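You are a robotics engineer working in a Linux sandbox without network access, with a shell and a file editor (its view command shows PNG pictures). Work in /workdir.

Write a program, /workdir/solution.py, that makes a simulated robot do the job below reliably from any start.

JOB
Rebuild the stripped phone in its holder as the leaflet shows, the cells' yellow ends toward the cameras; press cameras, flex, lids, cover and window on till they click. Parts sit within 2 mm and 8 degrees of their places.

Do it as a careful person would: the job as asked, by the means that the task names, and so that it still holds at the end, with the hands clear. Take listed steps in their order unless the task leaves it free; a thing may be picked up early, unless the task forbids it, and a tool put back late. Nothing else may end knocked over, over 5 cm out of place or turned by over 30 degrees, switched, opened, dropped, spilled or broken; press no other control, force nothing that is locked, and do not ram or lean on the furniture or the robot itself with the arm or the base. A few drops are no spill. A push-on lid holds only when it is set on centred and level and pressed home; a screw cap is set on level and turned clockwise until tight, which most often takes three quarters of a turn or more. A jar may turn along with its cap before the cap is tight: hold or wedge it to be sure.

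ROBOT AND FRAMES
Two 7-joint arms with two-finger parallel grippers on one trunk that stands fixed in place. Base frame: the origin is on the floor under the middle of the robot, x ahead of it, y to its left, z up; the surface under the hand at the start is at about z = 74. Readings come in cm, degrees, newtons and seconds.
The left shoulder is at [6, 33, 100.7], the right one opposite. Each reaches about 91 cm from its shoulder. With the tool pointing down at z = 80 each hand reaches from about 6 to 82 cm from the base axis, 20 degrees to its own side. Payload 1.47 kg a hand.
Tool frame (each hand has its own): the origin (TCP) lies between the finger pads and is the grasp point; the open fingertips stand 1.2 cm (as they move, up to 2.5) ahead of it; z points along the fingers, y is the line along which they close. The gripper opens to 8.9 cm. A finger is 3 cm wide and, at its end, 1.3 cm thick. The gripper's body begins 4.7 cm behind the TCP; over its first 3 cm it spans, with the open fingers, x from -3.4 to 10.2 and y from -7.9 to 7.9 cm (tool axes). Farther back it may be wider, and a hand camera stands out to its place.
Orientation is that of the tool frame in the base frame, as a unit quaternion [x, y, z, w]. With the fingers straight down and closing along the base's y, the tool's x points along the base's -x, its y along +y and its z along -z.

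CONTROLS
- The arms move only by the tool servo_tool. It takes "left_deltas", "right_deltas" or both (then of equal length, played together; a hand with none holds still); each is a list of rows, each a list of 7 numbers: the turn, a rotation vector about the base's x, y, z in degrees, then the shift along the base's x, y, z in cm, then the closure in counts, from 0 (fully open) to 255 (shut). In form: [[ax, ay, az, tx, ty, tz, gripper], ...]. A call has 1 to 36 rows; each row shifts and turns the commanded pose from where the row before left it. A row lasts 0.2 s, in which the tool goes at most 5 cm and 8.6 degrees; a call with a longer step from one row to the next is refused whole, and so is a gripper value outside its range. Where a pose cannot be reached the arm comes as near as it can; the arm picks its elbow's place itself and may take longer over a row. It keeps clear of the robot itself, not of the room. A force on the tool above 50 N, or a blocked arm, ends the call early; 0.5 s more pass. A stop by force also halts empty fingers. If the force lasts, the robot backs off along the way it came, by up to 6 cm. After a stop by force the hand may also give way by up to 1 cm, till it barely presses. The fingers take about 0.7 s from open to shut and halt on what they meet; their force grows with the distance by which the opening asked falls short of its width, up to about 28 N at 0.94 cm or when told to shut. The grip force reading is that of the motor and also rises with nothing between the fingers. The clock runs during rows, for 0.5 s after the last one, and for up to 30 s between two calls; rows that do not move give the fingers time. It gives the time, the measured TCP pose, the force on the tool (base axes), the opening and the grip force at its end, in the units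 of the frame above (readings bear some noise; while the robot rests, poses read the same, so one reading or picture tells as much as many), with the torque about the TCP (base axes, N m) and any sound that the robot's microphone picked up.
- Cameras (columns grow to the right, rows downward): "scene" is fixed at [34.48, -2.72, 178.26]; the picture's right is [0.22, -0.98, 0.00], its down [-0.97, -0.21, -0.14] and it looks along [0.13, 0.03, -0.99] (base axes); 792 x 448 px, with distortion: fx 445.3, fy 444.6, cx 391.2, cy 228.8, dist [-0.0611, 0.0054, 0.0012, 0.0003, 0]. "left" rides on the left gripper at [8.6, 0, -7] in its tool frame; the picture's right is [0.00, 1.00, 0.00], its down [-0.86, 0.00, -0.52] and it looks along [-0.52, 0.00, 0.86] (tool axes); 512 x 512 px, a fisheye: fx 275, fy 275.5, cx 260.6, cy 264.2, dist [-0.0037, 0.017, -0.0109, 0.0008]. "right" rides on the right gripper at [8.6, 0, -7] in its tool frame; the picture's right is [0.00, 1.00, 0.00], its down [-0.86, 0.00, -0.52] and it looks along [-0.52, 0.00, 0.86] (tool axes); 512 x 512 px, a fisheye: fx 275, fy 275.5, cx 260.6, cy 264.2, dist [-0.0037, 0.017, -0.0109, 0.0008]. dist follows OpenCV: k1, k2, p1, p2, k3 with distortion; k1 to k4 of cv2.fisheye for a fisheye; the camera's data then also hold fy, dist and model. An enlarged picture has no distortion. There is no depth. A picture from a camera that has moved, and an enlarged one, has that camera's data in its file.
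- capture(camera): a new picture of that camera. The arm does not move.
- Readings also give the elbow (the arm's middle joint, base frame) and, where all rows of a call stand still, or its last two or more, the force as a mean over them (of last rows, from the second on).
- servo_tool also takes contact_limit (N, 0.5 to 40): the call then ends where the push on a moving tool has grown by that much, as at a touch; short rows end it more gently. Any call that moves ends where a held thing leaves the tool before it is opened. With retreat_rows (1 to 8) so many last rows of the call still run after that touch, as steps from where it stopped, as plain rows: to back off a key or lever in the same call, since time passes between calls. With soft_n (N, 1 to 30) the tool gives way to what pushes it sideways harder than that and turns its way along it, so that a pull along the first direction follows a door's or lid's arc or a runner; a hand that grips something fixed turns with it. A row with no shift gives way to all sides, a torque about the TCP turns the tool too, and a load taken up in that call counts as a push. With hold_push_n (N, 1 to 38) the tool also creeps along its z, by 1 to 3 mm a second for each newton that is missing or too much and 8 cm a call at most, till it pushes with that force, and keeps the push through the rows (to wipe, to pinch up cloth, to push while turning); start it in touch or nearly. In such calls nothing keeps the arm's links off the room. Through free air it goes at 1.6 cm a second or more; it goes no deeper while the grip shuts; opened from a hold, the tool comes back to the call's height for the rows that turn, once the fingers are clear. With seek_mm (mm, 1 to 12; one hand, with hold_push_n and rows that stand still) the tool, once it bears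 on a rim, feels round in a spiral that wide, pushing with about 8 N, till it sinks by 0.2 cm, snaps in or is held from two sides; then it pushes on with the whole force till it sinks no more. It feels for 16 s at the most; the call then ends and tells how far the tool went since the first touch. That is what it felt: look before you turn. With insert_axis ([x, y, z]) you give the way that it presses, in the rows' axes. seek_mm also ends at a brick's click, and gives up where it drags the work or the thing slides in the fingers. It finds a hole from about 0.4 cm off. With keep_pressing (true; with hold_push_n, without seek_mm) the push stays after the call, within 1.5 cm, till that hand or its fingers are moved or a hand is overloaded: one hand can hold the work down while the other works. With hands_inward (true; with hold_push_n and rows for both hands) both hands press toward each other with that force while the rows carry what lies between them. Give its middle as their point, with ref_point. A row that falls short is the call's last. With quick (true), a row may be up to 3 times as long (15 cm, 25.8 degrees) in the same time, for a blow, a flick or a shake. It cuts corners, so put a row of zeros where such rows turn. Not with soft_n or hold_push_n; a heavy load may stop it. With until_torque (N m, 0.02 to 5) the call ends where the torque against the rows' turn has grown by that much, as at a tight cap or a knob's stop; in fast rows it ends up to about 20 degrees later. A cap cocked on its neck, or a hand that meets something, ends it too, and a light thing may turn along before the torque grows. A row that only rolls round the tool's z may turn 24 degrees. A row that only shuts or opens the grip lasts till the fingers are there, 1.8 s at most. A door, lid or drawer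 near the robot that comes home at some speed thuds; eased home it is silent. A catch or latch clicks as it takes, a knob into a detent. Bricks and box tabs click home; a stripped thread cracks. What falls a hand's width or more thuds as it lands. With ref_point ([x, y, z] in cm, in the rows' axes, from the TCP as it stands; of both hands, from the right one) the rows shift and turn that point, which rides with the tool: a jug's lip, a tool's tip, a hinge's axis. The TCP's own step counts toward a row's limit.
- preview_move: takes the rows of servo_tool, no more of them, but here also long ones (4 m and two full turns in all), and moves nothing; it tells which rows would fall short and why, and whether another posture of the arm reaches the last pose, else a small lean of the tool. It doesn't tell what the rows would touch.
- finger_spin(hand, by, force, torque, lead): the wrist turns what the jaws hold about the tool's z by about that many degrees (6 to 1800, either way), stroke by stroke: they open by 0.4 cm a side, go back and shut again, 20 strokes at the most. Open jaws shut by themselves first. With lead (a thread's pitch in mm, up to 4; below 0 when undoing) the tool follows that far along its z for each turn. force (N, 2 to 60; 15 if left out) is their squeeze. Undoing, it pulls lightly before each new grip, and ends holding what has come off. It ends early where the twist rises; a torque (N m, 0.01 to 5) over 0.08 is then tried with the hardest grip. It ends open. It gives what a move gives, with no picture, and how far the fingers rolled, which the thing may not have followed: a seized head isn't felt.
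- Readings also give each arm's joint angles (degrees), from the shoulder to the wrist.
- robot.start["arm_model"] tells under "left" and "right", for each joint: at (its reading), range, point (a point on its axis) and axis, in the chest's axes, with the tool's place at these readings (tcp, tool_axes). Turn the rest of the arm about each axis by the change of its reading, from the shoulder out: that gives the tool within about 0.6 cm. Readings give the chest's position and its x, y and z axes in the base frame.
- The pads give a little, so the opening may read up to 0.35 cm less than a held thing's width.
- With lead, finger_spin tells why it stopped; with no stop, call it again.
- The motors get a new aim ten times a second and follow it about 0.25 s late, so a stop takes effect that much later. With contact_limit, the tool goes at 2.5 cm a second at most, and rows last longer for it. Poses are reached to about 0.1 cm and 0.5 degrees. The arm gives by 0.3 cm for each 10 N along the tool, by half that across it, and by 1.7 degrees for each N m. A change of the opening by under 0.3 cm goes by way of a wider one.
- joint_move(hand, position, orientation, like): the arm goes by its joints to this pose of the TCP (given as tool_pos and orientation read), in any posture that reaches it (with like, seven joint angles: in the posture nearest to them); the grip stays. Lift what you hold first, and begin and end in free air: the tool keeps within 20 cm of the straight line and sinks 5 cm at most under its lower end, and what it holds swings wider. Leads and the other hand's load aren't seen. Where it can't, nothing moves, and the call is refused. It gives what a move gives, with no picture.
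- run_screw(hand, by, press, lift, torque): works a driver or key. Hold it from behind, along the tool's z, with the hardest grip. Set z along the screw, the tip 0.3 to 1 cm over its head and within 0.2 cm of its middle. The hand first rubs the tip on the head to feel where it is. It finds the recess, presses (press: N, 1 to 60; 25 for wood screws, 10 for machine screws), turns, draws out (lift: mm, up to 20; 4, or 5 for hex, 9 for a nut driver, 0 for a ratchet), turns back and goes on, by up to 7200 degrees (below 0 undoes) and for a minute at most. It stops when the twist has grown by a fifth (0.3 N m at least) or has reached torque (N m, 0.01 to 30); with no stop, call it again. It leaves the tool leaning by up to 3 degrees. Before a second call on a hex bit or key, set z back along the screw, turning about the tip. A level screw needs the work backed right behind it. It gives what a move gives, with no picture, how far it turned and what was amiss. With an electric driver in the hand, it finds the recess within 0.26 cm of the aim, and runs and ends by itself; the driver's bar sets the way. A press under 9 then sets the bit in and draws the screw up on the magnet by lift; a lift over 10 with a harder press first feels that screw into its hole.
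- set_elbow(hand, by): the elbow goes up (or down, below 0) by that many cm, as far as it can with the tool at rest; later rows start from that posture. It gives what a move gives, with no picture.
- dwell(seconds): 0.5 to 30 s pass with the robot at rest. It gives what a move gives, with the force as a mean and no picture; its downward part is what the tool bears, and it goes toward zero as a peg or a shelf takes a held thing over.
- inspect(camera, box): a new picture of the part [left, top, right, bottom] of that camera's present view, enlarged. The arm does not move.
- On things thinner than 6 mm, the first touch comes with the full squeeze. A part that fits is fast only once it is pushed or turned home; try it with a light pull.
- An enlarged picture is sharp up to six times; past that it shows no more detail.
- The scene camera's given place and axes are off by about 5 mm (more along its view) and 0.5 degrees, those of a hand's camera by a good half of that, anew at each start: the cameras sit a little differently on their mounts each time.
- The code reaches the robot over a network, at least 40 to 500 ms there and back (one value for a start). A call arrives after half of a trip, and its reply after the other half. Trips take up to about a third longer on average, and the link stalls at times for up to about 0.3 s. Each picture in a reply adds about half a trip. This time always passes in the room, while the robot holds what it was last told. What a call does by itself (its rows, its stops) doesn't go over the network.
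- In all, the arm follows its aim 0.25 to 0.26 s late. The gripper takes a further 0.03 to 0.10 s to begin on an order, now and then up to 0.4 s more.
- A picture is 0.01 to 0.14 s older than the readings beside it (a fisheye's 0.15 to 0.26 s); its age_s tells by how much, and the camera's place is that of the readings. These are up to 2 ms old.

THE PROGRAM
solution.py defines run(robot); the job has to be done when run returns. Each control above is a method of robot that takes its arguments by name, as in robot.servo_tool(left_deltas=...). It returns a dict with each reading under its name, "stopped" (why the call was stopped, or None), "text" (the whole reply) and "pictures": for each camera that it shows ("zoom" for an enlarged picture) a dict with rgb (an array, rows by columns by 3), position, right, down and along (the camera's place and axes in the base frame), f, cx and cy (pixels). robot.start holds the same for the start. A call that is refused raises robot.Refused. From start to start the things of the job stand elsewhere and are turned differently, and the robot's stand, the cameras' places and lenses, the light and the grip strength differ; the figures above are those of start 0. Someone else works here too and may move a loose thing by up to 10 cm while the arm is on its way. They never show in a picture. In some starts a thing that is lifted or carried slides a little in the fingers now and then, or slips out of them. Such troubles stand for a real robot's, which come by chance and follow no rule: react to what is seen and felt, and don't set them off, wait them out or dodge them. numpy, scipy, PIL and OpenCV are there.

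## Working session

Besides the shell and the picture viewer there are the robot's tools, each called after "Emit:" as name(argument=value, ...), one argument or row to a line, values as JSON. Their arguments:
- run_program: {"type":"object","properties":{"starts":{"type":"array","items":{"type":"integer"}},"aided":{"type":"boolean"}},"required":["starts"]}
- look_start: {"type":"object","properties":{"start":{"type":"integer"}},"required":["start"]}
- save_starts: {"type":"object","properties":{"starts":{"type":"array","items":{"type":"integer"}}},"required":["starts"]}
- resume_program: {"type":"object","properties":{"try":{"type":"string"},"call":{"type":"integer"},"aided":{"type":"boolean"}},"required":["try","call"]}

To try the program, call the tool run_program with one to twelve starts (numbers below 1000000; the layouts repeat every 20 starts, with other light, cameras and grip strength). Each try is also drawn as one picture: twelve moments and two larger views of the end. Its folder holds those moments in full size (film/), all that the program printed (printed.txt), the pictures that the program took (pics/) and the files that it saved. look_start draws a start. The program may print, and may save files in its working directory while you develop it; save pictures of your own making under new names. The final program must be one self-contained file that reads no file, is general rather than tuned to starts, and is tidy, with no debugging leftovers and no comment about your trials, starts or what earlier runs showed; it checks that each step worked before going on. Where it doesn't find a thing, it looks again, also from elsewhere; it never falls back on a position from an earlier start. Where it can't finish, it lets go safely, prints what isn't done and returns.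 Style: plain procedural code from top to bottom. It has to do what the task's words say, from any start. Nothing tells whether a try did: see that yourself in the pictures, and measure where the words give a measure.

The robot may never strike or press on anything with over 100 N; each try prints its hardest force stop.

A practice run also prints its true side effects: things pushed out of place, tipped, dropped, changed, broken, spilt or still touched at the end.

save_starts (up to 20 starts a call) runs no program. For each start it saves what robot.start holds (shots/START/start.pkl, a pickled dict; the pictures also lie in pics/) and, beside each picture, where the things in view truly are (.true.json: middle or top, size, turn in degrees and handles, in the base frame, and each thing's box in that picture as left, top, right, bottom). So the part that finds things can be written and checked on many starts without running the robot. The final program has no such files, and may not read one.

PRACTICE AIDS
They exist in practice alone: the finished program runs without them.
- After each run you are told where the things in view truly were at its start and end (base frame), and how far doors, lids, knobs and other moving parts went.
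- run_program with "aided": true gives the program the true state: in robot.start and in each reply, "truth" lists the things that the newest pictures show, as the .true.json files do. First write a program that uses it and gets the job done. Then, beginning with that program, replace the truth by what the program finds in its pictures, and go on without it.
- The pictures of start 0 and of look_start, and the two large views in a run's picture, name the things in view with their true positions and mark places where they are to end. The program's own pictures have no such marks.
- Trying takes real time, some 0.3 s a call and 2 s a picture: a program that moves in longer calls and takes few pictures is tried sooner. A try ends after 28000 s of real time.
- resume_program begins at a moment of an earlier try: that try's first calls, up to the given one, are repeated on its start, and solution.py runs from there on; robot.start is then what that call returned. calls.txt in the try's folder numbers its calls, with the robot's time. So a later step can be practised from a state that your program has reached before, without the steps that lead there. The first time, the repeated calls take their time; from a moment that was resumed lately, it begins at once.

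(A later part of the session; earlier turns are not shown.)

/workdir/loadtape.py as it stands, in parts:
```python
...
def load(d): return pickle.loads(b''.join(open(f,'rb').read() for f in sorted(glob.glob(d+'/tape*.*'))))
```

View /workdir/tmp/sheet268.png

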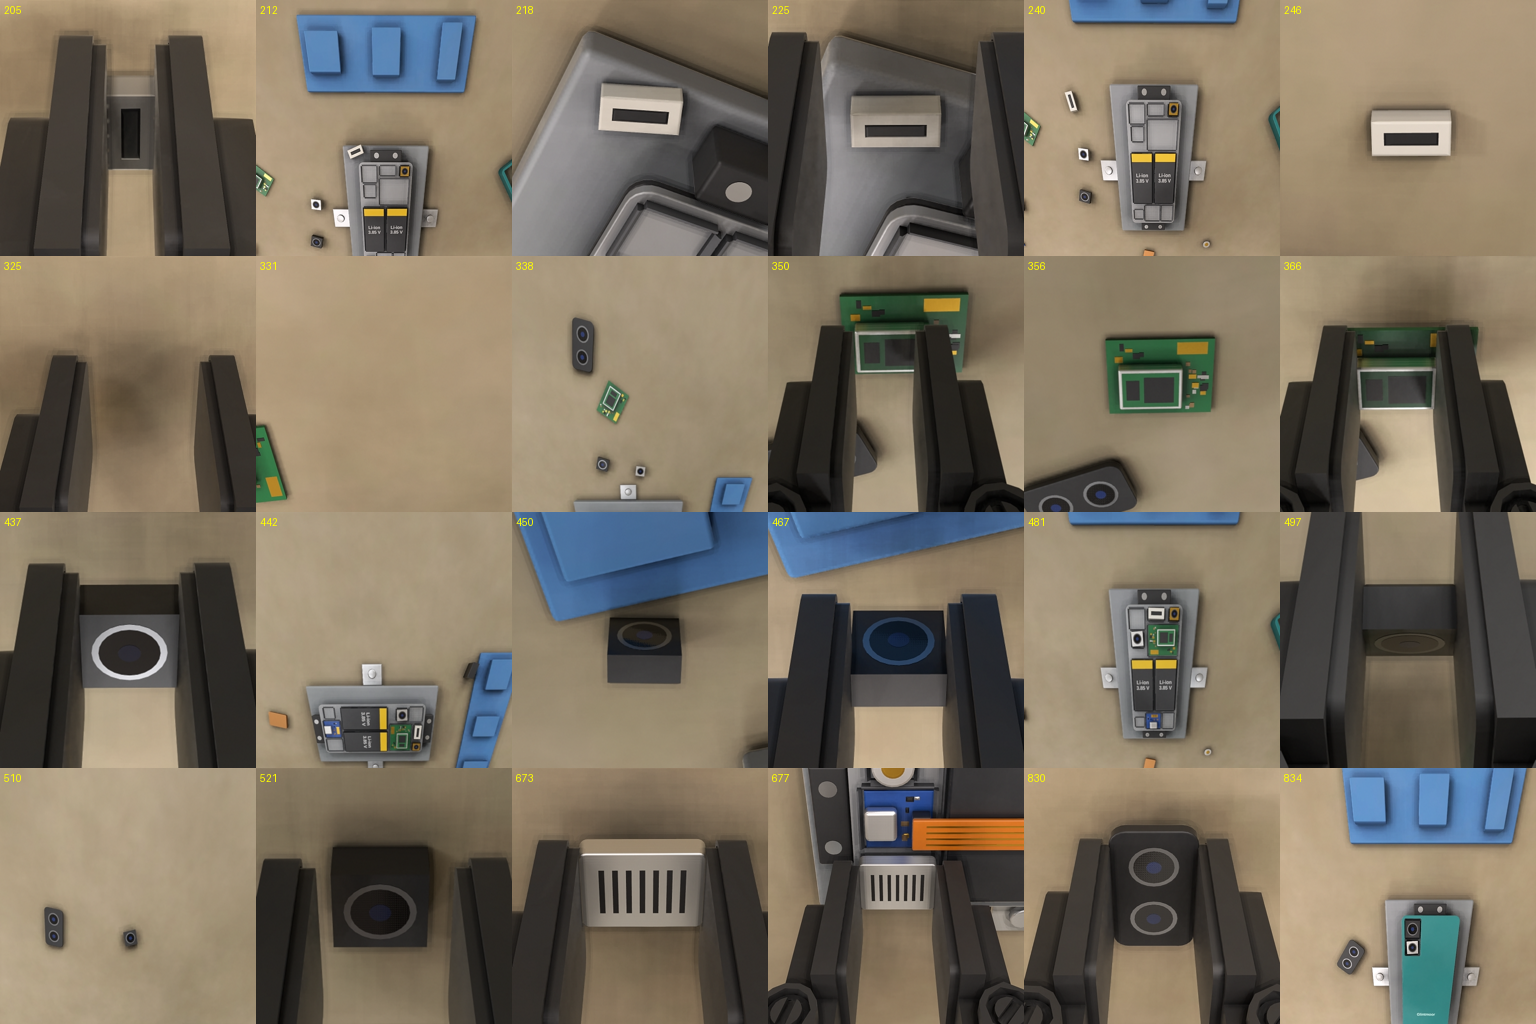

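```bash
cd /workdir && python3 - <<'E'
import json,glob,os
from PIL import Image, ImageDraw
def pics(s):
    P=[]
    for f in sorted(glob.glob(f'runs/047_start{s}/pics/*_zoom.json')):
        d=json.load(open(f)); P.append((int(os.path.basename(f)[:3]),d['f'],d['position'][2]))
    i=next(k for k in range(12,len(P)) if P[k][2]<95)
    P=P[i:]
    return P,''.join('H' if z>95 else ('o' if z>87.6 else '.') for n,f,z in P)
rows=[]
P,q=pics(269); rows.append((269,[p[0] for p in P[6:18]])); 
k=q.index('Ho..HH'); rows.append((269,[p[0] for p in P[k:k+12]]))
P,q=pics(262); rows.append((262,[p[0] for p in P[5:17]]))
P,q=pics(263); k=q.index('Ho.ooH'); rows.append((263,[p[0] for p in P[k:k+12]]))
P,q=pics(270); k=q.index('Ho.ooH'); rows.append((270,[p[0] for p in P[k:k+12]]))
P,q=pics(260); k=q.index('Ho..o.'); rows.append((260,[p[0] for p in P[k:k+12]]))
P,q=pics(266); k=q.index('Ho..o.'); rows.append((266,[p[0] for p in P[k:k+12]]))
W=160
im=Image.new('RGB',(12*W,len(rows)*W))
for r,(s,ns) in enumerate(rows):
    for c,n in enumerate(ns):
        p=Image.open(f'runs/047_start{s}/pics/{n:03d}_zoom.png').convert('RGB').resize((W,W))
        ImageDraw.Draw(p).text((4,4),f'{s}/{n}',fill=(255,255,0))
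        im.paste(p,(c*W,r*W))
im.save('tmp/sheet_rest.png')
E
```

```text
(no output)
```

View /workdir/tmp/sheet_rest.png

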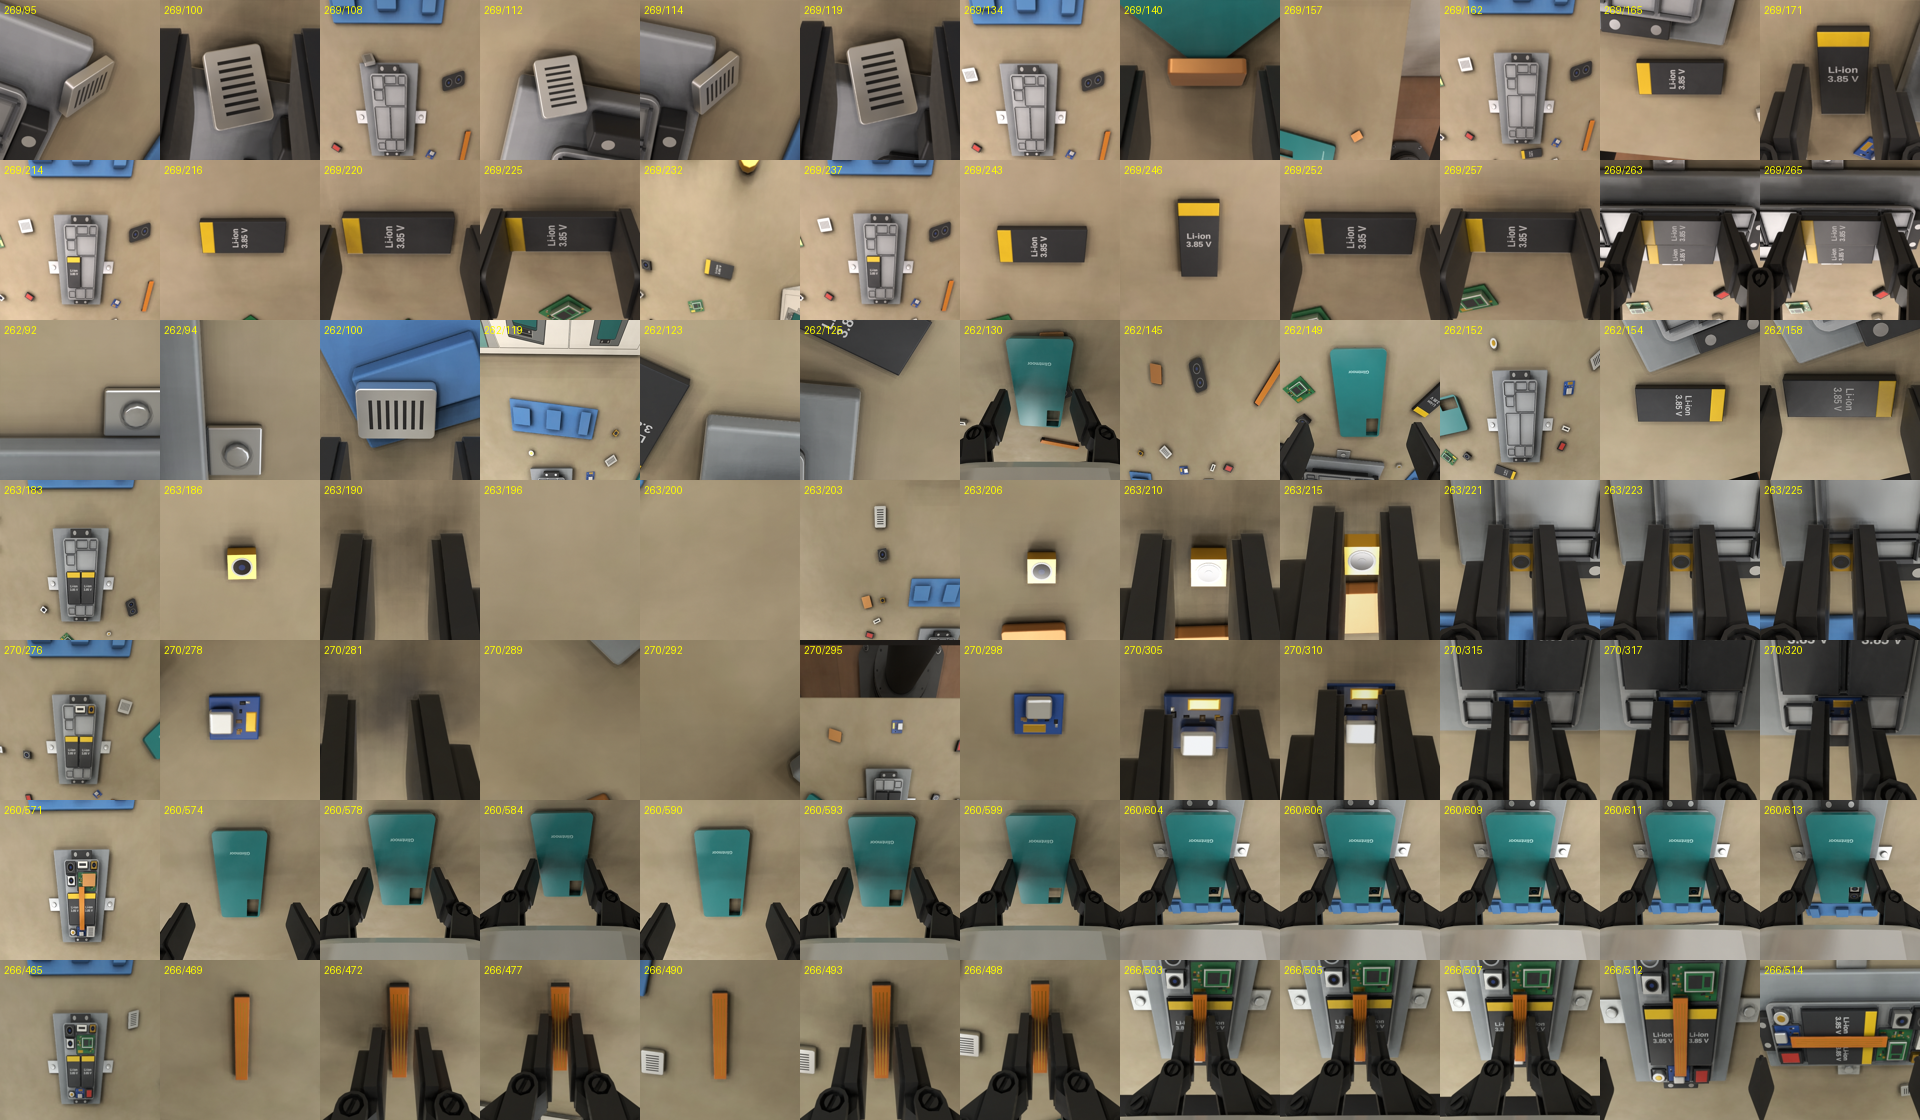

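Emit:
run_program(
  starts=[272,273,274,275,276,277,278,279,288,289,295,297],
)

```text
start 272: the program ran to its end; ended at 997 s after 634 calls; force stops 0; side effects: none; picture: runs/048_start272/film.png
truly, at the start (base frame, cm): battery cell middle [36.0, 26.7, 74.3], turned -107.0 degrees; battery cell middle [34.4, 6.3, 74.3], turned -145.0 degrees; earpiece middle [40.4, 18.1, 74.3], turned -77.0 degrees; main board middle [35.4, -13.9, 74.3], turned 116.0 degrees; usb board middle [51.7, -18.5, 74.3], turned 32.0 degrees; loudspeaker middle [58.4, -16.1, 74.3], turned -101.0 degrees; vibration motor middle [43.6, -16.4, 74.3], turned -95.0 degrees; front camera middle [51.1, 21.4, 74.3], turned 35.0 degrees; wide camera middle [49.5, 7.5, 74.4], turned -27.0 degrees; zoom camera middle [50.2, 12.4, 74.4], turned 103.0 degrees; flex bridge middle [50.0, -24.9, 74.3], turned -135.0 degrees; copper shield lid middle [36.8, 24.4, 74.6], turned 90.0 degrees; speaker lid middle [44.4, -17.8, 74.5], turned 8.0 degrees; teal back cover middle [51.4, -35.0, 74.5], turned 73.0 degrees; camera window middle [35.8, -27.7, 74.2], turned 82.0 degrees; thumb nut middle [58.0, 32.7, 74.8], turned 90.0 degrees
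truly, at the end (base frame, cm): battery cell middle [42.5, -3.6, 76.9], turned -90.0 degrees; battery cell middle [42.6, -6.4, 76.9], turned -90.0 degrees; earpiece middle [49.1, -5.2, 76.9], turned -90.0 degrees; main board middle [47.0, -5.9, 76.9], turned -90.0 degrees; usb board middle [38.4, -4.8, 76.9], turned -90.0 degrees; loudspeaker middle [38.5, -6.8, 76.9], turned 90.0 degrees; vibration motor middle [38.3, -3.0, 76.9], turned -124.0 degrees; front camera middle [49.1, -7.1, 76.9], turned 90.0 degrees; wide camera middle [48.7, -3.2, 77.0], turned 91.0 degrees; zoom camera middle [47.1, -3.2, 77.0], turned 90.0 degrees; flex bridge middle [42.5, -5.0, 77.1], turned -90.0 degrees; copper shield lid middle [47.2, -6.2, 77.1], turned 90.0 degrees; speaker lid middle [38.5, -6.8, 77.1], turned 90.0 degrees; teal back cover middle [43.5, -5.0, 77.1], turned -90.0 degrees; camera window middle [48.0, -3.2, 77.6], turned -90.0 degrees; laminating mould middle [38.0, 57.5, 76.6], turned -90.0 degrees

start 273: the program ran to its end; ended at 817 s after 571 calls; force stops 0; side effects: none; picture: runs/048_start273/film.png
truly, at the start (base frame, cm): battery cell middle [26.7, 25.4, 74.3], turned -85.0 degrees; battery cell middle [24.5, 2.1, 74.3], turned 52.0 degrees; earpiece middle [51.7, 5.4, 74.3], turned 105.0 degrees; main board middle [35.6, -18.4, 74.3], turned 22.0 degrees; usb board middle [34.9, 13.3, 74.6], turned -9.0 degrees; loudspeaker middle [39.1, 7.4, 74.3], turned 134.0 degrees; vibration motor middle [47.9, 4.7, 74.3], turned -117.0 degrees; front camera middle [43.9, 21.9, 74.3], turned 97.0 degrees; wide camera middle [39.4, 25.6, 74.4], turned -135.0 degrees; zoom camera middle [43.4, 3.3, 74.4], turned -31.0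 degrees; flex bridge middle [50.4, 11.8, 74.3], turned -25.0 degrees; copper shield lid middle [60.2, 2.3, 74.2], turned -159.0 degrees; speaker lid middle [33.2, 12.8, 74.2], turned 81.0 degrees; teal back cover middle [49.8, -28.7, 74.5], turned 15.0 degrees; camera window middle [45.0, 17.2, 74.2], turned -160.0 degrees; thumb nut middle [53.0, 32.7, 74.8], turned 90.0 degrees
truly, at the end (base frame, cm): battery cell middle [37.6, -3.6, 76.9], turned -90.0 degrees; battery cell middle [37.6, -6.4, 76.9], turned -90.0 degrees; earpiece middle [44.1, -5.2, 76.9], turned 91.0 degrees; main board middle [42.0, -5.9, 76.9], turned -90.0 degrees; usb board middle [33.4, -4.9, 76.9], turned -90.0 degrees; loudspeaker middle [33.5, -6.9, 76.9], turned 90.0 degrees; vibration motor middle [33.3, -3.0, 76.9], turned -96.0 degrees; front camera middle [44.1, -7.0, 76.9], turned -90.0 degrees; wide camera middle [43.8, -3.2, 77.0], turned 89.0 degrees; zoom camera middle [42.1, -3.2, 77.0], turned 179.0 degrees; flex bridge middle [37.5, -5.0, 77.1], turned 90.0 degrees; copper shield lid middle [42.2, -6.2, 77.1], turned -90.0 degrees; speaker lid middle [33.5, -6.9, 77.1], turned 89.0 degrees; teal back cover middle [38.5, -5.0, 77.1], turned -90.0 degrees; camera window middle [42.9, -3.2, 77.6], turned -90.0 degrees; laminating mould middle [33.0, 57.5, 76.6], turned -90.0 degrees

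start 274: the program ran to its end; ended at 914 s after 637 calls; force stops 0; side effects: none; picture: runs/048_start274/film.png
truly, at the start (base frame, cm): battery cell middle [43.7, 17.9, 74.3], turned 40.0 degrees; battery cell middle [33.2, 29.0, 74.3], turned 145.0 degrees; earpiece middle [59.1, -7.9, 74.3], turned -142.0 degrees; main board middle [27.2, 11.3, 74.3], turned 70.0 degrees; usb board middle [55.7, -18.2, 74.3], turned 171.0 degrees; loudspeaker middle [25.5, -10.8, 74.3], turned -149.0 degrees; vibration motor middle [53.3, 11.8, 74.3], turned 3.0 degrees; front camera middle [50.6, 18.7, 74.3], turned 17.0 degrees; wide camera middle [41.6, -15.5, 74.4], turned -69.0 degrees; zoom camera middle [43.1, 31.2, 74.4], turned 7.0 degrees; flex bridge middle [25.7, -3.6, 74.3], turned 160.0 degrees; copper shield lid middle [49.8, -14.2, 74.2], turned 94.0 degrees; speaker lid middle [34.7, 12.9, 74.2], turned -115.0 degrees; teal back cover middle [32.8, -23.1, 74.5], turned 108.0 degrees; camera window middle [44.6, -28.0, 74.2], turned -26.0 degrees; end guide middle [45.4, 42.5, 75.1], turned -92.0 degrees
truly, at the end (base frame, cm): battery cell middle [37.5, -1.4, 76.9], turned -90.0 degrees; battery cell middle [37.5, 1.4, 76.9], turned -90.0 degrees; earpiece middle [44.1, -0.2, 76.9], turned 90.0 degrees; main board middle [42.0, -0.9, 76.9], turned -90.0 degrees; usb board middle [33.4, 0.2, 76.9], turned -90.0 degrees; loudspeaker middle [33.5, -1.8, 76.9], turned -90.0 degrees; vibration motor middle [33.3, 2.0, 76.9], turned 35.0 degrees; front camera middle [44.1, -2.0, 76.9], turned 91.0 degrees; wide camera middle [43.7, 1.8, 77.0], turned -179.0 degrees; zoom camera middle [42.0, 1.8, 77.0], turned 1.0 degrees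; flex bridge middle [37.5, 0.0, 77.1], turned -90.0 degrees; copper shield lid middle [42.2, -1.2, 77.1], turned 90.0 degrees; speaker lid middle [33.5, -1.8, 77.1], turned -90.0 degrees; teal back cover middle [38.5, 0.0, 77.1], turned -90.0 degrees; camera window middle [43.0, 1.8, 77.6], turned 90.0 degrees; laminating mould middle [33.0, 62.5, 76.6], turned -90.0 degrees

start 275: the program ran to its end; ended at 1007 s after 625 calls; force stops 0; side effects: none; picture: runs/048_start275/film.png
truly, at the start (base frame, cm): battery cell middle [34.3, 6.5, 74.3], turned 131.0 degrees; battery cell middle [44.1, -1.9, 74.3], turned 63.0 degrees; earpiece middle [35.2, 13.8, 74.3], turned 112.0 degrees; main board middle [29.4, -14.5, 74.3], turned -138.0 degrees; usb board middle [50.8, -27.5, 74.3], turned 114.0 degrees; loudspeaker middle [36.4, -6.5, 74.3], turned 35.0 degrees; vibration motor middle [35.6, -22.5, 74.3], turned 163.0 degrees; front camera middle [49.0, 3.2, 74.3], turned 125.0 degrees; wide camera middle [31.9, 0.0, 74.4], turned 98.0 degrees; zoom camera middle [53.6, -4.9, 74.4], turned -41.0 degrees; flex bridge middle [32.8, -43.5, 74.3], turned -16.0 degrees; copper shield lid middle [41.1, 4.8, 74.2], turned 53.0 degrees; speaker lid middle [40.9, 13.2, 74.2], turned 80.0 degrees; teal back cover middle [45.9, -41.7, 74.5], turned 133.0 degrees; camera window middle [34.3, 5.6, 74.8], turned -1.0 degrees; parts rest middle [58.5, -15.0, 74.5], turned -90.0 degrees
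truly, at the end (base frame, cm): battery cell middle [42.6, -16.4, 76.9], turned -90.0 degrees; battery cell middle [42.6, -13.6, 76.9], turned -90.0 degrees; earpiece middle [49.1, -15.2, 76.9], turned 91.0 degrees; main board middle [47.0, -16.0, 76.9], turned -90.0 degrees; usb board middle [38.5, -14.8, 76.9], turned -90.0 degrees; loudspeaker middle [38.5, -16.9, 76.9], turned -90.0 degrees; vibration motor middle [38.3, -13.0, 76.9], turned 146.0 degrees; wide camera middle [48.8, -13.2, 77.0], turned -91.0 degrees; zoom camera middle [47.1, -13.2, 77.0], turned -89.0 degrees; flex bridge middle [42.5, -15.0, 77.1], turned 90.0 degrees; copper shield lid middle [47.2, -16.3, 77.1], turned 90.0 degrees; speaker lid middle [38.5, -16.9, 77.1], turned 90.0 degrees; teal back cover middle [43.5, -15.0, 77.1], turned -90.0 degrees; camera window middle [47.9, -13.1, 77.6], turned 90.0 degrees; laminating mould middle [38.0, 47.5, 76.6], turned -90.0 degrees; bare display middle [56.3, 55.5, 75.2], turned -88.0 degrees

start 276: the program ran to its end; ended at 1142 s after 663 calls; force stops 0; side effects: none; picture: runs/048_start276/film.png
truly, at the start (base frame, cm): battery cell middle [35.8, -14.4, 74.3], turned -95.0 degrees; battery cell middle [25.3, 9.9, 74.3], turned -10.0 degrees; earpiece middle [22.8, 4.5, 74.3], turned 143.0 degrees; main board middle [39.9, 15.8, 74.3], turned -114.0 degrees; usb board middle [41.1, 10.4, 74.3], turned 34.0 degrees; loudspeaker middle [50.7, -15.4, 74.3], turned -88.0 degrees; vibration motor middle [59.3, 11.1, 74.3], turned -116.0 degrees; front camera middle [31.4, 20.0, 74.3], turned 21.0 degrees; wide camera middle [39.7, 26.3, 74.4], turned 23.0 degrees; zoom camera middle [46.0, 22.2,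 74.4], turned -141.0 degrees; flex bridge middle [43.7, -19.7, 74.3], turned 175.0 degrees; copper shield lid middle [26.6, 4.0, 74.2], turned -177.0 degrees; speaker lid middle [31.7, 4.2, 75.4], turned 35.0 degrees; teal back cover middle [34.4, -24.0, 74.5], turned 50.0 degrees; camera window middle [49.9, 15.6, 74.2], turned -127.0 degrees; parts rest middle [53.5, 0.0, 74.5], turned -90.0 degrees
truly, at the end (base frame, cm): battery cell middle [37.6, 1.4, 76.9], turned -90.0 degrees; battery cell middle [37.6, -1.3, 76.9], turned -90.0 degrees; earpiece middle [44.1, -0.2, 76.9], turned 90.0 degrees; main board middle [42.0, -0.9, 76.9], turned -90.0 degrees; usb board middle [33.5, 0.2, 76.9], turned -90.0 degrees; loudspeaker middle [33.5, -1.8, 76.9], turned -90.0 degrees; front camera middle [44.1, -2.0, 76.9], turned 90.0 degrees; wide camera middle [43.7, 1.8, 77.0], turned -91.0 degrees; zoom camera middle [42.0, 1.8, 77.0], turned 0.0 degrees; flex bridge middle [37.5, 0.0, 77.1], turned 90.0 degrees; copper shield lid middle [42.2, -1.2, 77.1], turned -90.0 degrees; speaker lid middle [33.5, -1.8, 77.1], turned 90.0 degrees; teal back cover middle [38.5, 0.0, 77.1], turned -90.0 degrees; camera window middle [42.9, 1.9, 77.6], turned -90.0 degrees; laminating mould middle [33.0, 62.5, 76.6], turned -90.0 degrees; end guide middle [33.0, 42.6, 75.1], turned -94.0 degrees

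start 277: the program ran to its end; ended at 1116 s after 751 calls; force stops 0; side effects: none; picture: runs/048_start277/film.png
truly, at the start (base frame, cm): battery cell middle [61.7, 8.3, 74.3], turned -142.0 degrees; battery cell middle [59.4, 25.0, 74.3], turned 43.0 degrees; earpiece middle [35.9, 7.1, 74.5], turned -68.0 degrees; main board middle [39.3, 22.1, 74.3], turned -117.0 degrees; usb board middle [55.1, -16.9, 74.3], turned -53.0 degrees; loudspeaker middle [73.5, -3.4, 74.3], turned -92.0 degrees; vibration motor middle [41.6, -18.1, 74.3], turned 97.0 degrees; front camera middle [35.5, 1.4, 74.3], turned -32.0 degrees; wide camera middle [45.2, 10.5, 74.4], turned -169.0 degrees; zoom camera middle [46.8, -17.1, 74.4], turned 124.0 degrees; flex bridge middle [57.9, -29.4, 74.3], turned 172.0 degrees; copper shield lid middle [44.5, 4.9, 74.2], turned 126.0 degrees; speaker lid middle [41.1, -13.4, 74.2], turned 161.0 degrees; teal back cover middle [44.7, -31.1, 74.5], turned 34.0 degrees; camera window middle [34.1, 7.2, 74.2], turned 158.0 degrees; end guide middle [43.0, 37.6, 75.1], turned -94.0 degrees
truly, at the end (base frame, cm): battery cell middle [47.6, -3.6, 76.9], turned -90.0 degrees; battery cell middle [47.6, -6.3, 76.9], turned -90.0 degrees; earpiece middle [54.1, -5.2, 76.9], turned 90.0 degrees; main board middle [52.0, -5.9, 76.9], turned -90.0 degrees; usb board middle [43.5, -4.9, 76.9], turned -90.0 degrees; loudspeaker middle [43.4, -6.9, 76.9], turned -90.0 degrees; vibration motor middle [43.3, -3.0, 76.9], turned 80.0 degrees; front camera middle [54.1, -7.0, 76.9], turned 1.0 degrees; wide camera middle [53.8, -3.2, 77.0], turned -1.0 degrees; zoom camera middle [52.1, -3.2, 77.0], turned 91.0 degrees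; flex bridge middle [47.5, -5.0, 77.1], turned 90.0 degrees; copper shield lid middle [52.2, -6.2, 77.1], turned 90.0 degrees; speaker lid middle [43.4, -6.9, 77.1], turned -90.0 degrees; teal back cover middle [48.5, -5.0, 77.1], turned -90.0 degrees; camera window middle [52.9, -3.2, 77.6], turned 90.0 degrees; laminating mould middle [43.0, 57.5, 76.6], turned -90.0 degrees

start 278: the program ran to its end; ended at 941 s after 678 calls; force stops 0; side effects: none; picture: runs/048_start278/film.png
truly, at the start (base frame, cm): battery cell middle [61.4, 4.7, 74.3], turned 36.0 degrees; battery cell middle [24.0, -7.0, 74.3], turned 167.0 degrees; earpiece middle [28.2, 7.9, 74.3], turned -8.0 degrees; main board middle [54.0, 12.7, 74.3], turned -97.0 degrees; usb board middle [43.9, -15.7, 74.3], turned -18.0 degrees; loudspeaker middle [44.2, -28.4, 74.3], turned 81.0 degrees; vibration motor middle [25.7, -14.6, 74.3], turned -165.0 degrees; front camera middle [40.1, 20.4, 74.3], turned -127.0 degrees; wide camera middle [50.9, -18.0, 74.4], turned -167.0 degrees; zoom camera middle [32.4, 2.9, 74.4], turned 28.0 degrees; flex bridge middle [61.1, -17.7, 74.3], turned 55.0 degrees; copper shield lid middle [40.0, 6.2, 74.2], turned -15.0 degrees; speaker lid middle [30.7, -13.2, 74.2], turned -141.0 degrees; teal back cover middle [29.7, -26.0, 74.5], turned 62.0 degrees; camera window middle [47.6, -9.2, 74.9], turned -118.0 degrees; parts rest middle [53.5, -5.0, 74.5], turned -90.0 degrees
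truly, at the end (base frame, cm): battery cell middle [37.5, -3.6, 76.9], turned -90.0 degrees; battery cell middle [37.6, -6.4, 76.9], turned -90.0 degrees; earpiece middle [44.1, -5.2, 76.9], turned 89.0 degrees; main board middle [42.0, -5.9, 76.9], turned -90.0 degrees; usb board middle [33.4, -4.9, 76.9], turned -90.0 degrees; loudspeaker middle [33.4, -6.9, 76.9], turned 90.0 degrees; vibration motor middle [33.3, -3.0, 76.9], turned 165.0 degrees; front camera middle [44.1, -7.0, 76.9], turned -90.0 degrees; wide camera middle [43.8, -3.2, 77.0], turned 0.0 degrees; zoom camera middle [42.1, -3.2, 77.0], turned -1.0 degrees; flex bridge middle [37.5, -5.0, 77.1], turned -90.0 degrees; copper shield lid middle [42.2, -6.2, 77.1], turned 90.0 degrees; speaker lid middle [33.4, -6.9, 77.1], turned -91.0 degrees; teal back cover middle [38.5, -5.0, 77.1], turned -90.0 degrees; camera window middle [43.0, -3.2, 77.6], turned 90.0 degrees; laminating mould middle [33.0, 57.5, 76.6], turned -90.0 degrees

start 279: the program ran to its end; ended at 1506 s after 956 calls; force stops 0; side effects: none; picture: runs/048_start279/film.png
truly, at the start (base frame, cm): battery cell middle [24.2, 0.8, 74.3], turned -164.0 degrees; battery cell middle [37.8, 10.4, 74.3], turned -74.0 degrees; earpiece middle [45.8, 16.6, 74.3], turned 43.0 degrees; main board middle [28.8, 16.2, 74.3], turned 164.0 degrees; usb board middle [41.0, -17.1, 74.3], turned -108.0 degrees; loudspeaker middle [48.1, 7.2, 74.3], turned 22.0 degrees; vibration motor middle [47.4, -11.6, 74.3], turned 62.0 degrees; front camera middle [28.2, 8.8, 74.3], turned -159.0 degrees; wide camera middle [29.8, -16.7, 74.4], turned -103.0 degrees; zoom camera middle [62.5, -2.8, 74.4], turned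 134.0 degrees; flex bridge middle [43.3, -24.0, 74.3], turned -30.0 degrees; copper shield lid middle [38.6, -9.5, 75.4], turned 159.0 degrees; speaker lid middle [24.4, 4.5, 74.5], turned -110.0 degrees; teal back cover middle [40.5, -37.8, 74.5], turned 80.0 degrees; camera window middle [36.1, 1.2, 74.9], turned -46.0 degrees; thumb nut middle [53.0, 32.7, 74.8], turned 90.0 degrees
truly, at the end (base frame, cm): battery cell middle [37.6, -3.6, 76.9], turned -90.0 degrees; battery cell middle [37.6, -6.4, 76.9], turned -90.0 degrees; earpiece middle [44.1, -5.2, 76.9], turned 90.0 degrees; main board middle [42.0, -5.9, 76.9], turned -90.0 degrees; usb board middle [33.5, -4.8, 76.9], turned -90.0 degrees; loudspeaker middle [33.5, -6.8, 76.9], turned -89.0 degrees; vibration motor middle [33.3, -3.0, 76.9], turned -37.0 degrees; front camera middle [44.1, -7.0, 76.9], turned -91.0 degrees; wide camera middle [43.8, -3.2, 77.0], turned 0.0 degrees; zoom camera middle [42.1, -3.2, 77.0], turned -2.0 degrees; flex bridge middle [37.5, -5.0, 77.1], turned -90.0 degrees; copper shield lid middle [42.2, -6.2, 77.1], turned 91.0 degrees; speaker lid middle [33.5, -6.8, 77.1], turned -89.0 degrees; teal back cover middle [38.5, -5.0, 77.1], turned -90.0 degrees; camera window middle [42.9, -3.1, 77.6], turned -90.0 degrees; laminating mould middle [33.0, 57.5, 76.6], turned -90.0 degrees

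start 288: the program ran to its end; ended at 950 s after 655 calls; force stops 0; side effects: none; picture: runs/048_start288/film.png
truly, at the start (base frame, cm): battery cell middle [26.3, 3.1, 74.3], turned 31.0 degrees; battery cell middle [45.6, 18.9, 74.3], turned 95.0 degrees; earpiece middle [56.9, 7.6, 74.3], turned -21.0 degrees; main board middle [43.2, 10.9, 74.3], turned 50.0 degrees; usb board middle [28.3, 17.7, 74.3], turned 99.0 degrees; loudspeaker middle [61.5, -0.2, 74.3], turned -93.0 degrees; vibration motor middle [28.0, -13.8, 74.3], turned -98.0 degrees; front camera middle [26.3, 25.3, 74.3], turned 8.0 degrees; wide camera middle [35.3, 4.8, 74.4], turned -17.0 degrees; zoom camera middle [40.3, 3.9, 74.4], turned 83.0 degrees; flex bridge middle [28.5, -30.7, 74.3], turned 123.0 degrees; copper shield lid middle [25.7, -4.1, 74.2], turned -13.0 degrees; speaker lid middle [57.2, -19.7, 74.2], turned -80.0 degrees; teal back cover middle [41.1, -24.9, 74.5], turned -50.0 degrees; camera window middle [34.4, 16.1, 74.2], turned 169.0 degrees; parts rest middle [53.5, -5.0, 74.5], turned -90.0 degrees
truly, at the end (base frame, cm): battery cell middle [37.5, -3.6, 76.9], turned -90.0 degrees; battery cell middle [37.6, -6.3, 76.9], turned -90.0 degrees; main board middle [42.0, -5.9, 76.9], turned -90.0 degrees; usb board middle [33.5, -4.8, 76.9], turned -90.0 degrees; loudspeaker middle [33.5, -6.8, 76.9], turned 90.0 degrees; vibration motor middle [33.3, -3.0, 76.9], turned -146.0 degrees; front camera middle [44.1, -7.0, 76.9], turned -1.0 degrees; wide camera middle [43.8, -3.2, 77.0], turned 91.0 degrees; zoom camera middle [42.1, -3.2, 77.0], turned 0.0 degrees; flex bridge middle [37.5, -5.0, 77.1], turned 90.0 degrees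; copper shield lid middle [42.2, -6.2, 77.1], turned 90.0 degrees; speaker lid middle [33.5, -6.8, 77.1], turned -89.0 degrees; teal back cover middle [38.5, -5.0, 77.1], turned -90.0 degrees; camera window middle [43.0, -3.2, 77.6], turned -90.0 degrees; laminating mould middle [33.0, 57.5, 76.6], turned -90.0 degrees; cover glass middle [51.3, 56.5, 75.2], turned -92.0 degrees

start 289: the program ran to its end; ended at 989 s after 648 calls; force stops 0; side effects: none; picture: runs/048_start289/film.png
truly, at the start (base frame, cm): battery cell middle [59.1, 10.1, 74.3], turned 53.0 degrees; battery cell middle [37.6, -17.7, 74.3], turned 8.0 degrees; earpiece middle [35.6, -24.2, 74.3], turned 115.0 degrees; main board middle [53.5, 2.0, 74.3], turned 8.0 degrees; usb board middle [40.5, -24.0, 74.3], turned 67.0 degrees; loudspeaker middle [42.2, -2.2, 74.3], turned 141.0 degrees; vibration motor middle [35.1, -7.5, 74.3], turned -153.0 degrees; front camera middle [67.4, -3.8, 74.3], turned 143.0 degrees; wide camera middle [45.0, 10.1, 74.4], turned -11.0 degrees; zoom camera middle [42.0, 4.8, 74.4], turned 128.0 degrees; flex bridge middle [42.2, -31.4, 74.3], turned -87.0 degrees; copper shield lid middle [42.0, -41.4, 74.7], turned 118.0 degrees; speaker lid middle [56.8, -11.8, 75.1], turned 103.0 degrees; teal back cover middle [49.1, -40.3, 74.5], turned -107.0 degrees; camera window middle [54.3, -26.2, 74.2], turned -164.0 degrees; parts rest middle [63.5, -15.0, 74.5], turned -90.0 degrees
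truly, at the end (base frame, cm): battery cell middle [47.5, -13.6, 76.9], turned -90.0 degrees; battery cell middle [47.6, -16.4, 76.9], turned -90.0 degrees; earpiece middle [54.1, -15.2, 76.9], turned -90.0 degrees; main board middle [52.0, -15.9, 76.9], turned -90.0 degrees; usb board middle [43.5, -14.8, 76.9], turned -90.0 degrees; loudspeaker middle [43.5, -16.8, 76.9], turned 90.0 degrees; vibration motor middle [43.3, -13.0, 76.9], turned 168.0 degrees; wide camera middle [53.8, -13.2, 77.0], turned 90.0 degrees; zoom camera middle [52.1, -13.2, 77.0], turned 91.0 degrees; flex bridge middle [47.5, -15.0, 77.1], turned -90.0 degrees; copper shield lid middle [52.2, -16.2, 77.1], turned 90.0 degrees; teal back cover middle [48.5, -15.0, 77.1], turned -90.0 degrees; camera window middle [53.0, -13.2, 77.6], turned -90.0 degrees; laminating mould middle [43.0, 47.5, 76.6], turned -90.0 degrees; parts rest middle [63.5, -15.0, 74.5], turned -90.0 degrees; bare display middle [61.3, 55.5, 75.2], turned -88.0 degrees

start 295: the program ran to its end; ended at 975 s after 628 calls; force stops 0; side effects: none; picture: runs/048_start295/film.png
truly, at the start (base frame, cm): battery cell middle [34.3, 6.5, 74.3], turned 131.0 degrees; battery cell middle [44.1, -1.9, 74.3], turned 63.0 degrees; earpiece middle [35.2, 13.8, 74.3], turned 112.0 degrees; main board middle [29.4, -14.5, 74.3], turned -138.0 degrees; usb board middle [50.8, -27.5, 74.3], turned 114.0 degrees; loudspeaker middle [36.4, -6.5, 74.3], turned 35.0 degrees; vibration motor middle [35.6, -22.5, 74.3], turned 163.0 degrees; front camera middle [49.0, 3.2, 74.3], turned 125.0 degrees; wide camera middle [31.9, 0.0, 74.4], turned 98.0 degrees; zoom camera middle [53.6, -4.9, 74.4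], turned -41.0 degrees; flex bridge middle [32.8, -43.5, 74.3], turned -16.0 degrees; copper shield lid middle [41.1, 4.8, 74.2], turned 53.0 degrees; speaker lid middle [40.9, 13.2, 74.2], turned 80.0 degrees; teal back cover middle [45.9, -41.7, 74.5], turned 133.0 degrees; camera window middle [34.3, 5.6, 74.8], turned -1.0 degrees; end guide middle [44.2, 27.5, 75.1], turned -88.0 degrees
truly, at the end (base frame, cm): battery cell middle [42.6, -13.6, 76.9], turned -90.0 degrees; battery cell middle [42.6, -16.4, 76.9], turned -90.0 degrees; earpiece middle [49.1, -15.2, 76.9], turned 90.0 degrees; main board middle [47.0, -16.0, 76.9], turned -90.0 degrees; usb board middle [38.5, -14.8, 76.9], turned -90.0 degrees; loudspeaker middle [38.4, -16.8, 76.9], turned -90.0 degrees; vibration motor middle [38.3, -13.0, 76.9], turned 148.0 degrees; front camera middle [49.1, -17.0, 76.9], turned -179.0 degrees; wide camera middle [48.8, -13.2, 77.0], turned -91.0 degrees; zoom camera middle [47.1, -13.2, 77.0], turned -90.0 degrees; flex bridge middle [42.5, -15.0, 77.1], turned 90.0 degrees; copper shield lid middle [47.2, -16.3, 77.1], turned 89.0 degrees; speaker lid middle [38.4, -16.8, 77.1], turned 90.0 degrees; teal back cover middle [43.5, -15.0, 77.1], turned -90.0 degrees; camera window middle [48.0, -13.2, 77.6], turned 89.0 degrees; laminating mould middle [38.0, 47.5, 76.6], turned -90.0 degrees

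start 297: the program ran to its end; ended at 1124 s after 645 calls; force stops 0; side effects: none; picture: runs/048_start297/film.png
truly, at the start (base frame, cm): battery cell middle [61.7, 8.3, 74.3], turned -142.0 degrees; battery cell middle [59.4, 25.0, 74.3], turned 43.0 degrees; earpiece middle [35.9, 7.1, 74.5], turned -68.0 degrees; main board middle [39.3, 22.1, 74.3], turned -117.0 degrees; usb board middle [55.1, -16.9, 74.3], turned -53.0 degrees; loudspeaker middle [73.5, -3.4, 74.3], turned -92.0 degrees; vibration motor middle [41.6, -18.1, 74.3], turned 97.0 degrees; front camera middle [35.5, 1.4, 74.3], turned -32.0 degrees; wide camera middle [45.2, 10.5, 74.4], turned -169.0 degrees; zoom camera middle [46.8, -17.1, 74.4], turned 124.0 degrees; flex bridge middle [57.9, -29.4, 74.3], turned 172.0 degrees; copper shield lid middle [44.5, 4.9, 74.2], turned 126.0 degrees; speaker lid middle [41.1, -13.4, 74.2], turned 161.0 degrees; teal back cover middle [44.7, -31.1, 74.5], turned 34.0 degrees; camera window middle [34.1, 7.2, 74.2], turned 158.0 degrees; end guide middle [36.8, 37.5, 75.1], turned -87.0 degrees
truly, at the end (base frame, cm): battery cell middle [47.5, -3.6, 76.9], turned -90.0 degrees; battery cell middle [47.6, -6.4, 76.9], turned -90.0 degrees; earpiece middle [54.1, -5.2, 76.9], turned 90.0 degrees; main board middle [52.0, -5.9, 76.9], turned -90.0 degrees; usb board middle [43.4, -4.8, 76.9], turned -90.0 degrees; loudspeaker middle [43.5, -6.8, 76.9], turned -90.0 degrees; vibration motor middle [43.3, -3.0, 76.9], turned 76.0 degrees; front camera middle [54.1, -7.0, 76.9], turned 179.0 degrees; wide camera middle [53.8, -3.2, 77.0], turned 1.0 degrees; zoom camera middle [52.1, -3.2, 77.0], turned 91.0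 degrees; flex bridge middle [47.5, -5.0, 77.1], turned 90.0 degrees; copper shield lid middle [52.2, -6.2, 77.1], turned 90.0 degrees; speaker lid middle [43.5, -6.8, 77.1], turned -90.0 degrees; teal back cover middle [48.5, -5.0, 77.1], turned -90.0 degrees; camera window middle [53.0, -3.2, 77.6], turned 90.0 degrees; laminating mould middle [43.0, 57.5, 76.6], turned -90.0 degrees
```

```bash
cd /workdir && wc -c runs/048_start*/printed.txt | head -13; python3 - <<'E'
import json,glob,os
import numpy as np
from PIL import Image, ImageDraw
S=[272,273,274,275,276,277,278,279,288,289,295,297]
def pics(s):
    P=[]
    for f in sorted(glob.glob(f'runs/048_start{s}/pics/*_zoom.json')):
        d=json.load(open(f)); P.append((int(os.path.basename(f)[:3]),d['f'],d['position'][2]))
    i=next(k for k in range(12,len(P)) if P[k][2]<95)
    P=P[i:]
    return P,''.join('H' if z>95 else ('o' if z>87.6 else '.') for n,f,z in P)
im=Image.new('RGB',(12*160,2*400))
for c,s in enumerate(S):
    P,q=pics(s)
    print(s,q.count('H'),q.replace('H',' H'))
    # the last overhead picture before the cover is looked at
    k=max(k for k in range(1,len(P)-1) if q[k]=='o' and q[k-1]=='H' and P[k][1]<430)
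    last=max(k for k in range(len(P)) if q[k]=='H')
    for r,n in enumerate((P[k-1][0],P[last][0])):
        p=Image.open(f'runs/048_start{s}/pics/{n:03d}_zoom.png').convert('RGB')
        w,h=p.size
        p=p.crop((int(w*.37),int(h*.18),int(w*.63),int(h*.83))).resize((160,400),Image.LANCZOS)
        ImageDraw.Draw(p).text((2,2),f'{s}/{n}',fill=(255,255,0))
        im.paste(p,(c*160,r*400))
im.save('tmp/sheet48.png')
E
```

```text
0 runs/048_start272/printed.txt
0 runs/048_start273/printed.txt
0 runs/048_start274/printed.txt
0 runs/048_start275/printed.txt
0 runs/048_start276/printed.txt
0 runs/048_start277/printed.txt
0 runs/048_start278/printed.txt
0 runs/048_start279/printed.txt
0 runs/048_start288/printed.txt
0 runs/048_start289/printed.txt
0 runs/048_start295/printed.txt
0 runs/048_start297/printed.txt
0 total
272 17 oooooooooo. H. Hoo Ho...o......oo Ho........oo Ho.......oo Ho......oo Ho....oo Ho.....oo Ho......oo Ho.....oo Ho....oo Ho....oo Ho........oo Ho.....oo Hoo....oo Ho.... Ho....oo
273 16 oooooo. H Ho....oo Ho....oo Ho....oo Ho.....oo Ho.....oo Ho....oo Ho.... Ho.....oo Ho.....oo Ho....oo Ho.....oo Ho......oo Ho.....oo Ho....oo Ho......oo
274 33 oo H H H H H H H H H H H H H H Ho Ho......oo Ho.......oo Ho......oo Ho.oo Ho.o.....oo Ho......oo Ho.. H Hoo.....oo Ho.... Ho.....oo Ho......oo Ho......oo Ho.....oo Ho.....oo Ho.......oo Ho......oo Ho.....oo
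275 16 oooooo. H Ho.....oo Ho.....oo Ho.....oo Ho.....oo Ho.......oo Ho.....oo Ho........oo Ho........oo Ho....oo Ho....oo Ho........oo Ho......oo Ho......oo Ho.... Ho......oo
276 21 oooo. H Ho......oo Ho.......oo Ho.....oo Ho.......oo Ho........oo Ho....oo Ho.. H Hoo. Hoo...... Ho.. H Hoo....oo Ho.....oo Ho.......oo Ho......oo Ho........oo Ho.....oo Ho...... Ho....oo
277 25 ooooooo. H Ho.. H Hoo....oo H Hoo......oo Ho.. H Hooo Hoo Hoooooooooo........oo Ho....oo Ho.....oo Ho.....oo Ho......oo Ho....oo Ho.......oo H...o......oo Ho........oo Ho.........oo Ho........oo Ho.. H Hoo..... Ho.....oo
278 18 oooo. Hoo. H Ho.....oo Ho.....oo Ho.......oo Ho..........oo Ho........oo Ho..........oo Ho.....oo Ho.....oo Ho.....oooo Ho.......oo Ho......oo Hoo Ho.....oo Ho....oo Ho..... Ho.........oo
279 49 ooooooooooo. H Hoo. H. H Ho........oo Ho.....oo Ho......oo Ho....oo Ho......oo Ho....oo Ho...... Ho.....oo Ho.....oo Ho..........oo Ho.....oo Hoo H H H H H H H H H H H H H H H H H H H Ho.. H H H Hoo..o.. Hoo.. Hoooo H Hoooo H Hoo....oo Ho.....oo Ho...... Ho......
288 15 o Ho........oo Ho.....oo Ho.......oo Ho......oo Ho.......oo Ho.....oo Ho....oo Ho....oo Ho.......oo Ho...............oo Ho......oo Ho.........oo Hoo.........oo Ho......oo Ho..........oo
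289 18 oooooo. H. H Ho.......oo Ho......oo Ho.oo Ho.o......oo Ho......oo Ho....oo Ho....oo Ho... Ho......oo Ho.....oo Ho....oo Ho.....oo Ho.....oo Hoo......oo Ho... Ho......oo
295 16 oooooo. H Ho.......oo Ho....oo Ho.....oo Ho.......oo Ho........oo Ho....oo Ho..... Ho.....oo Ho........oo Ho.....oo Ho.....oo Hoo.....oo Hoo.....oo Ho.......oo Ho....oo
297 19 ooooo. H Ho.....oo Ho......oo Ho.......oo Ho.......oo Ho......oo Ho......oo Ho... Ho.. H Hoo. Hoo.......oo Ho.....oo H...o.....oo Ho......oo Hoo....oo Hoo.....oo Ho.... Ho.....oo
```

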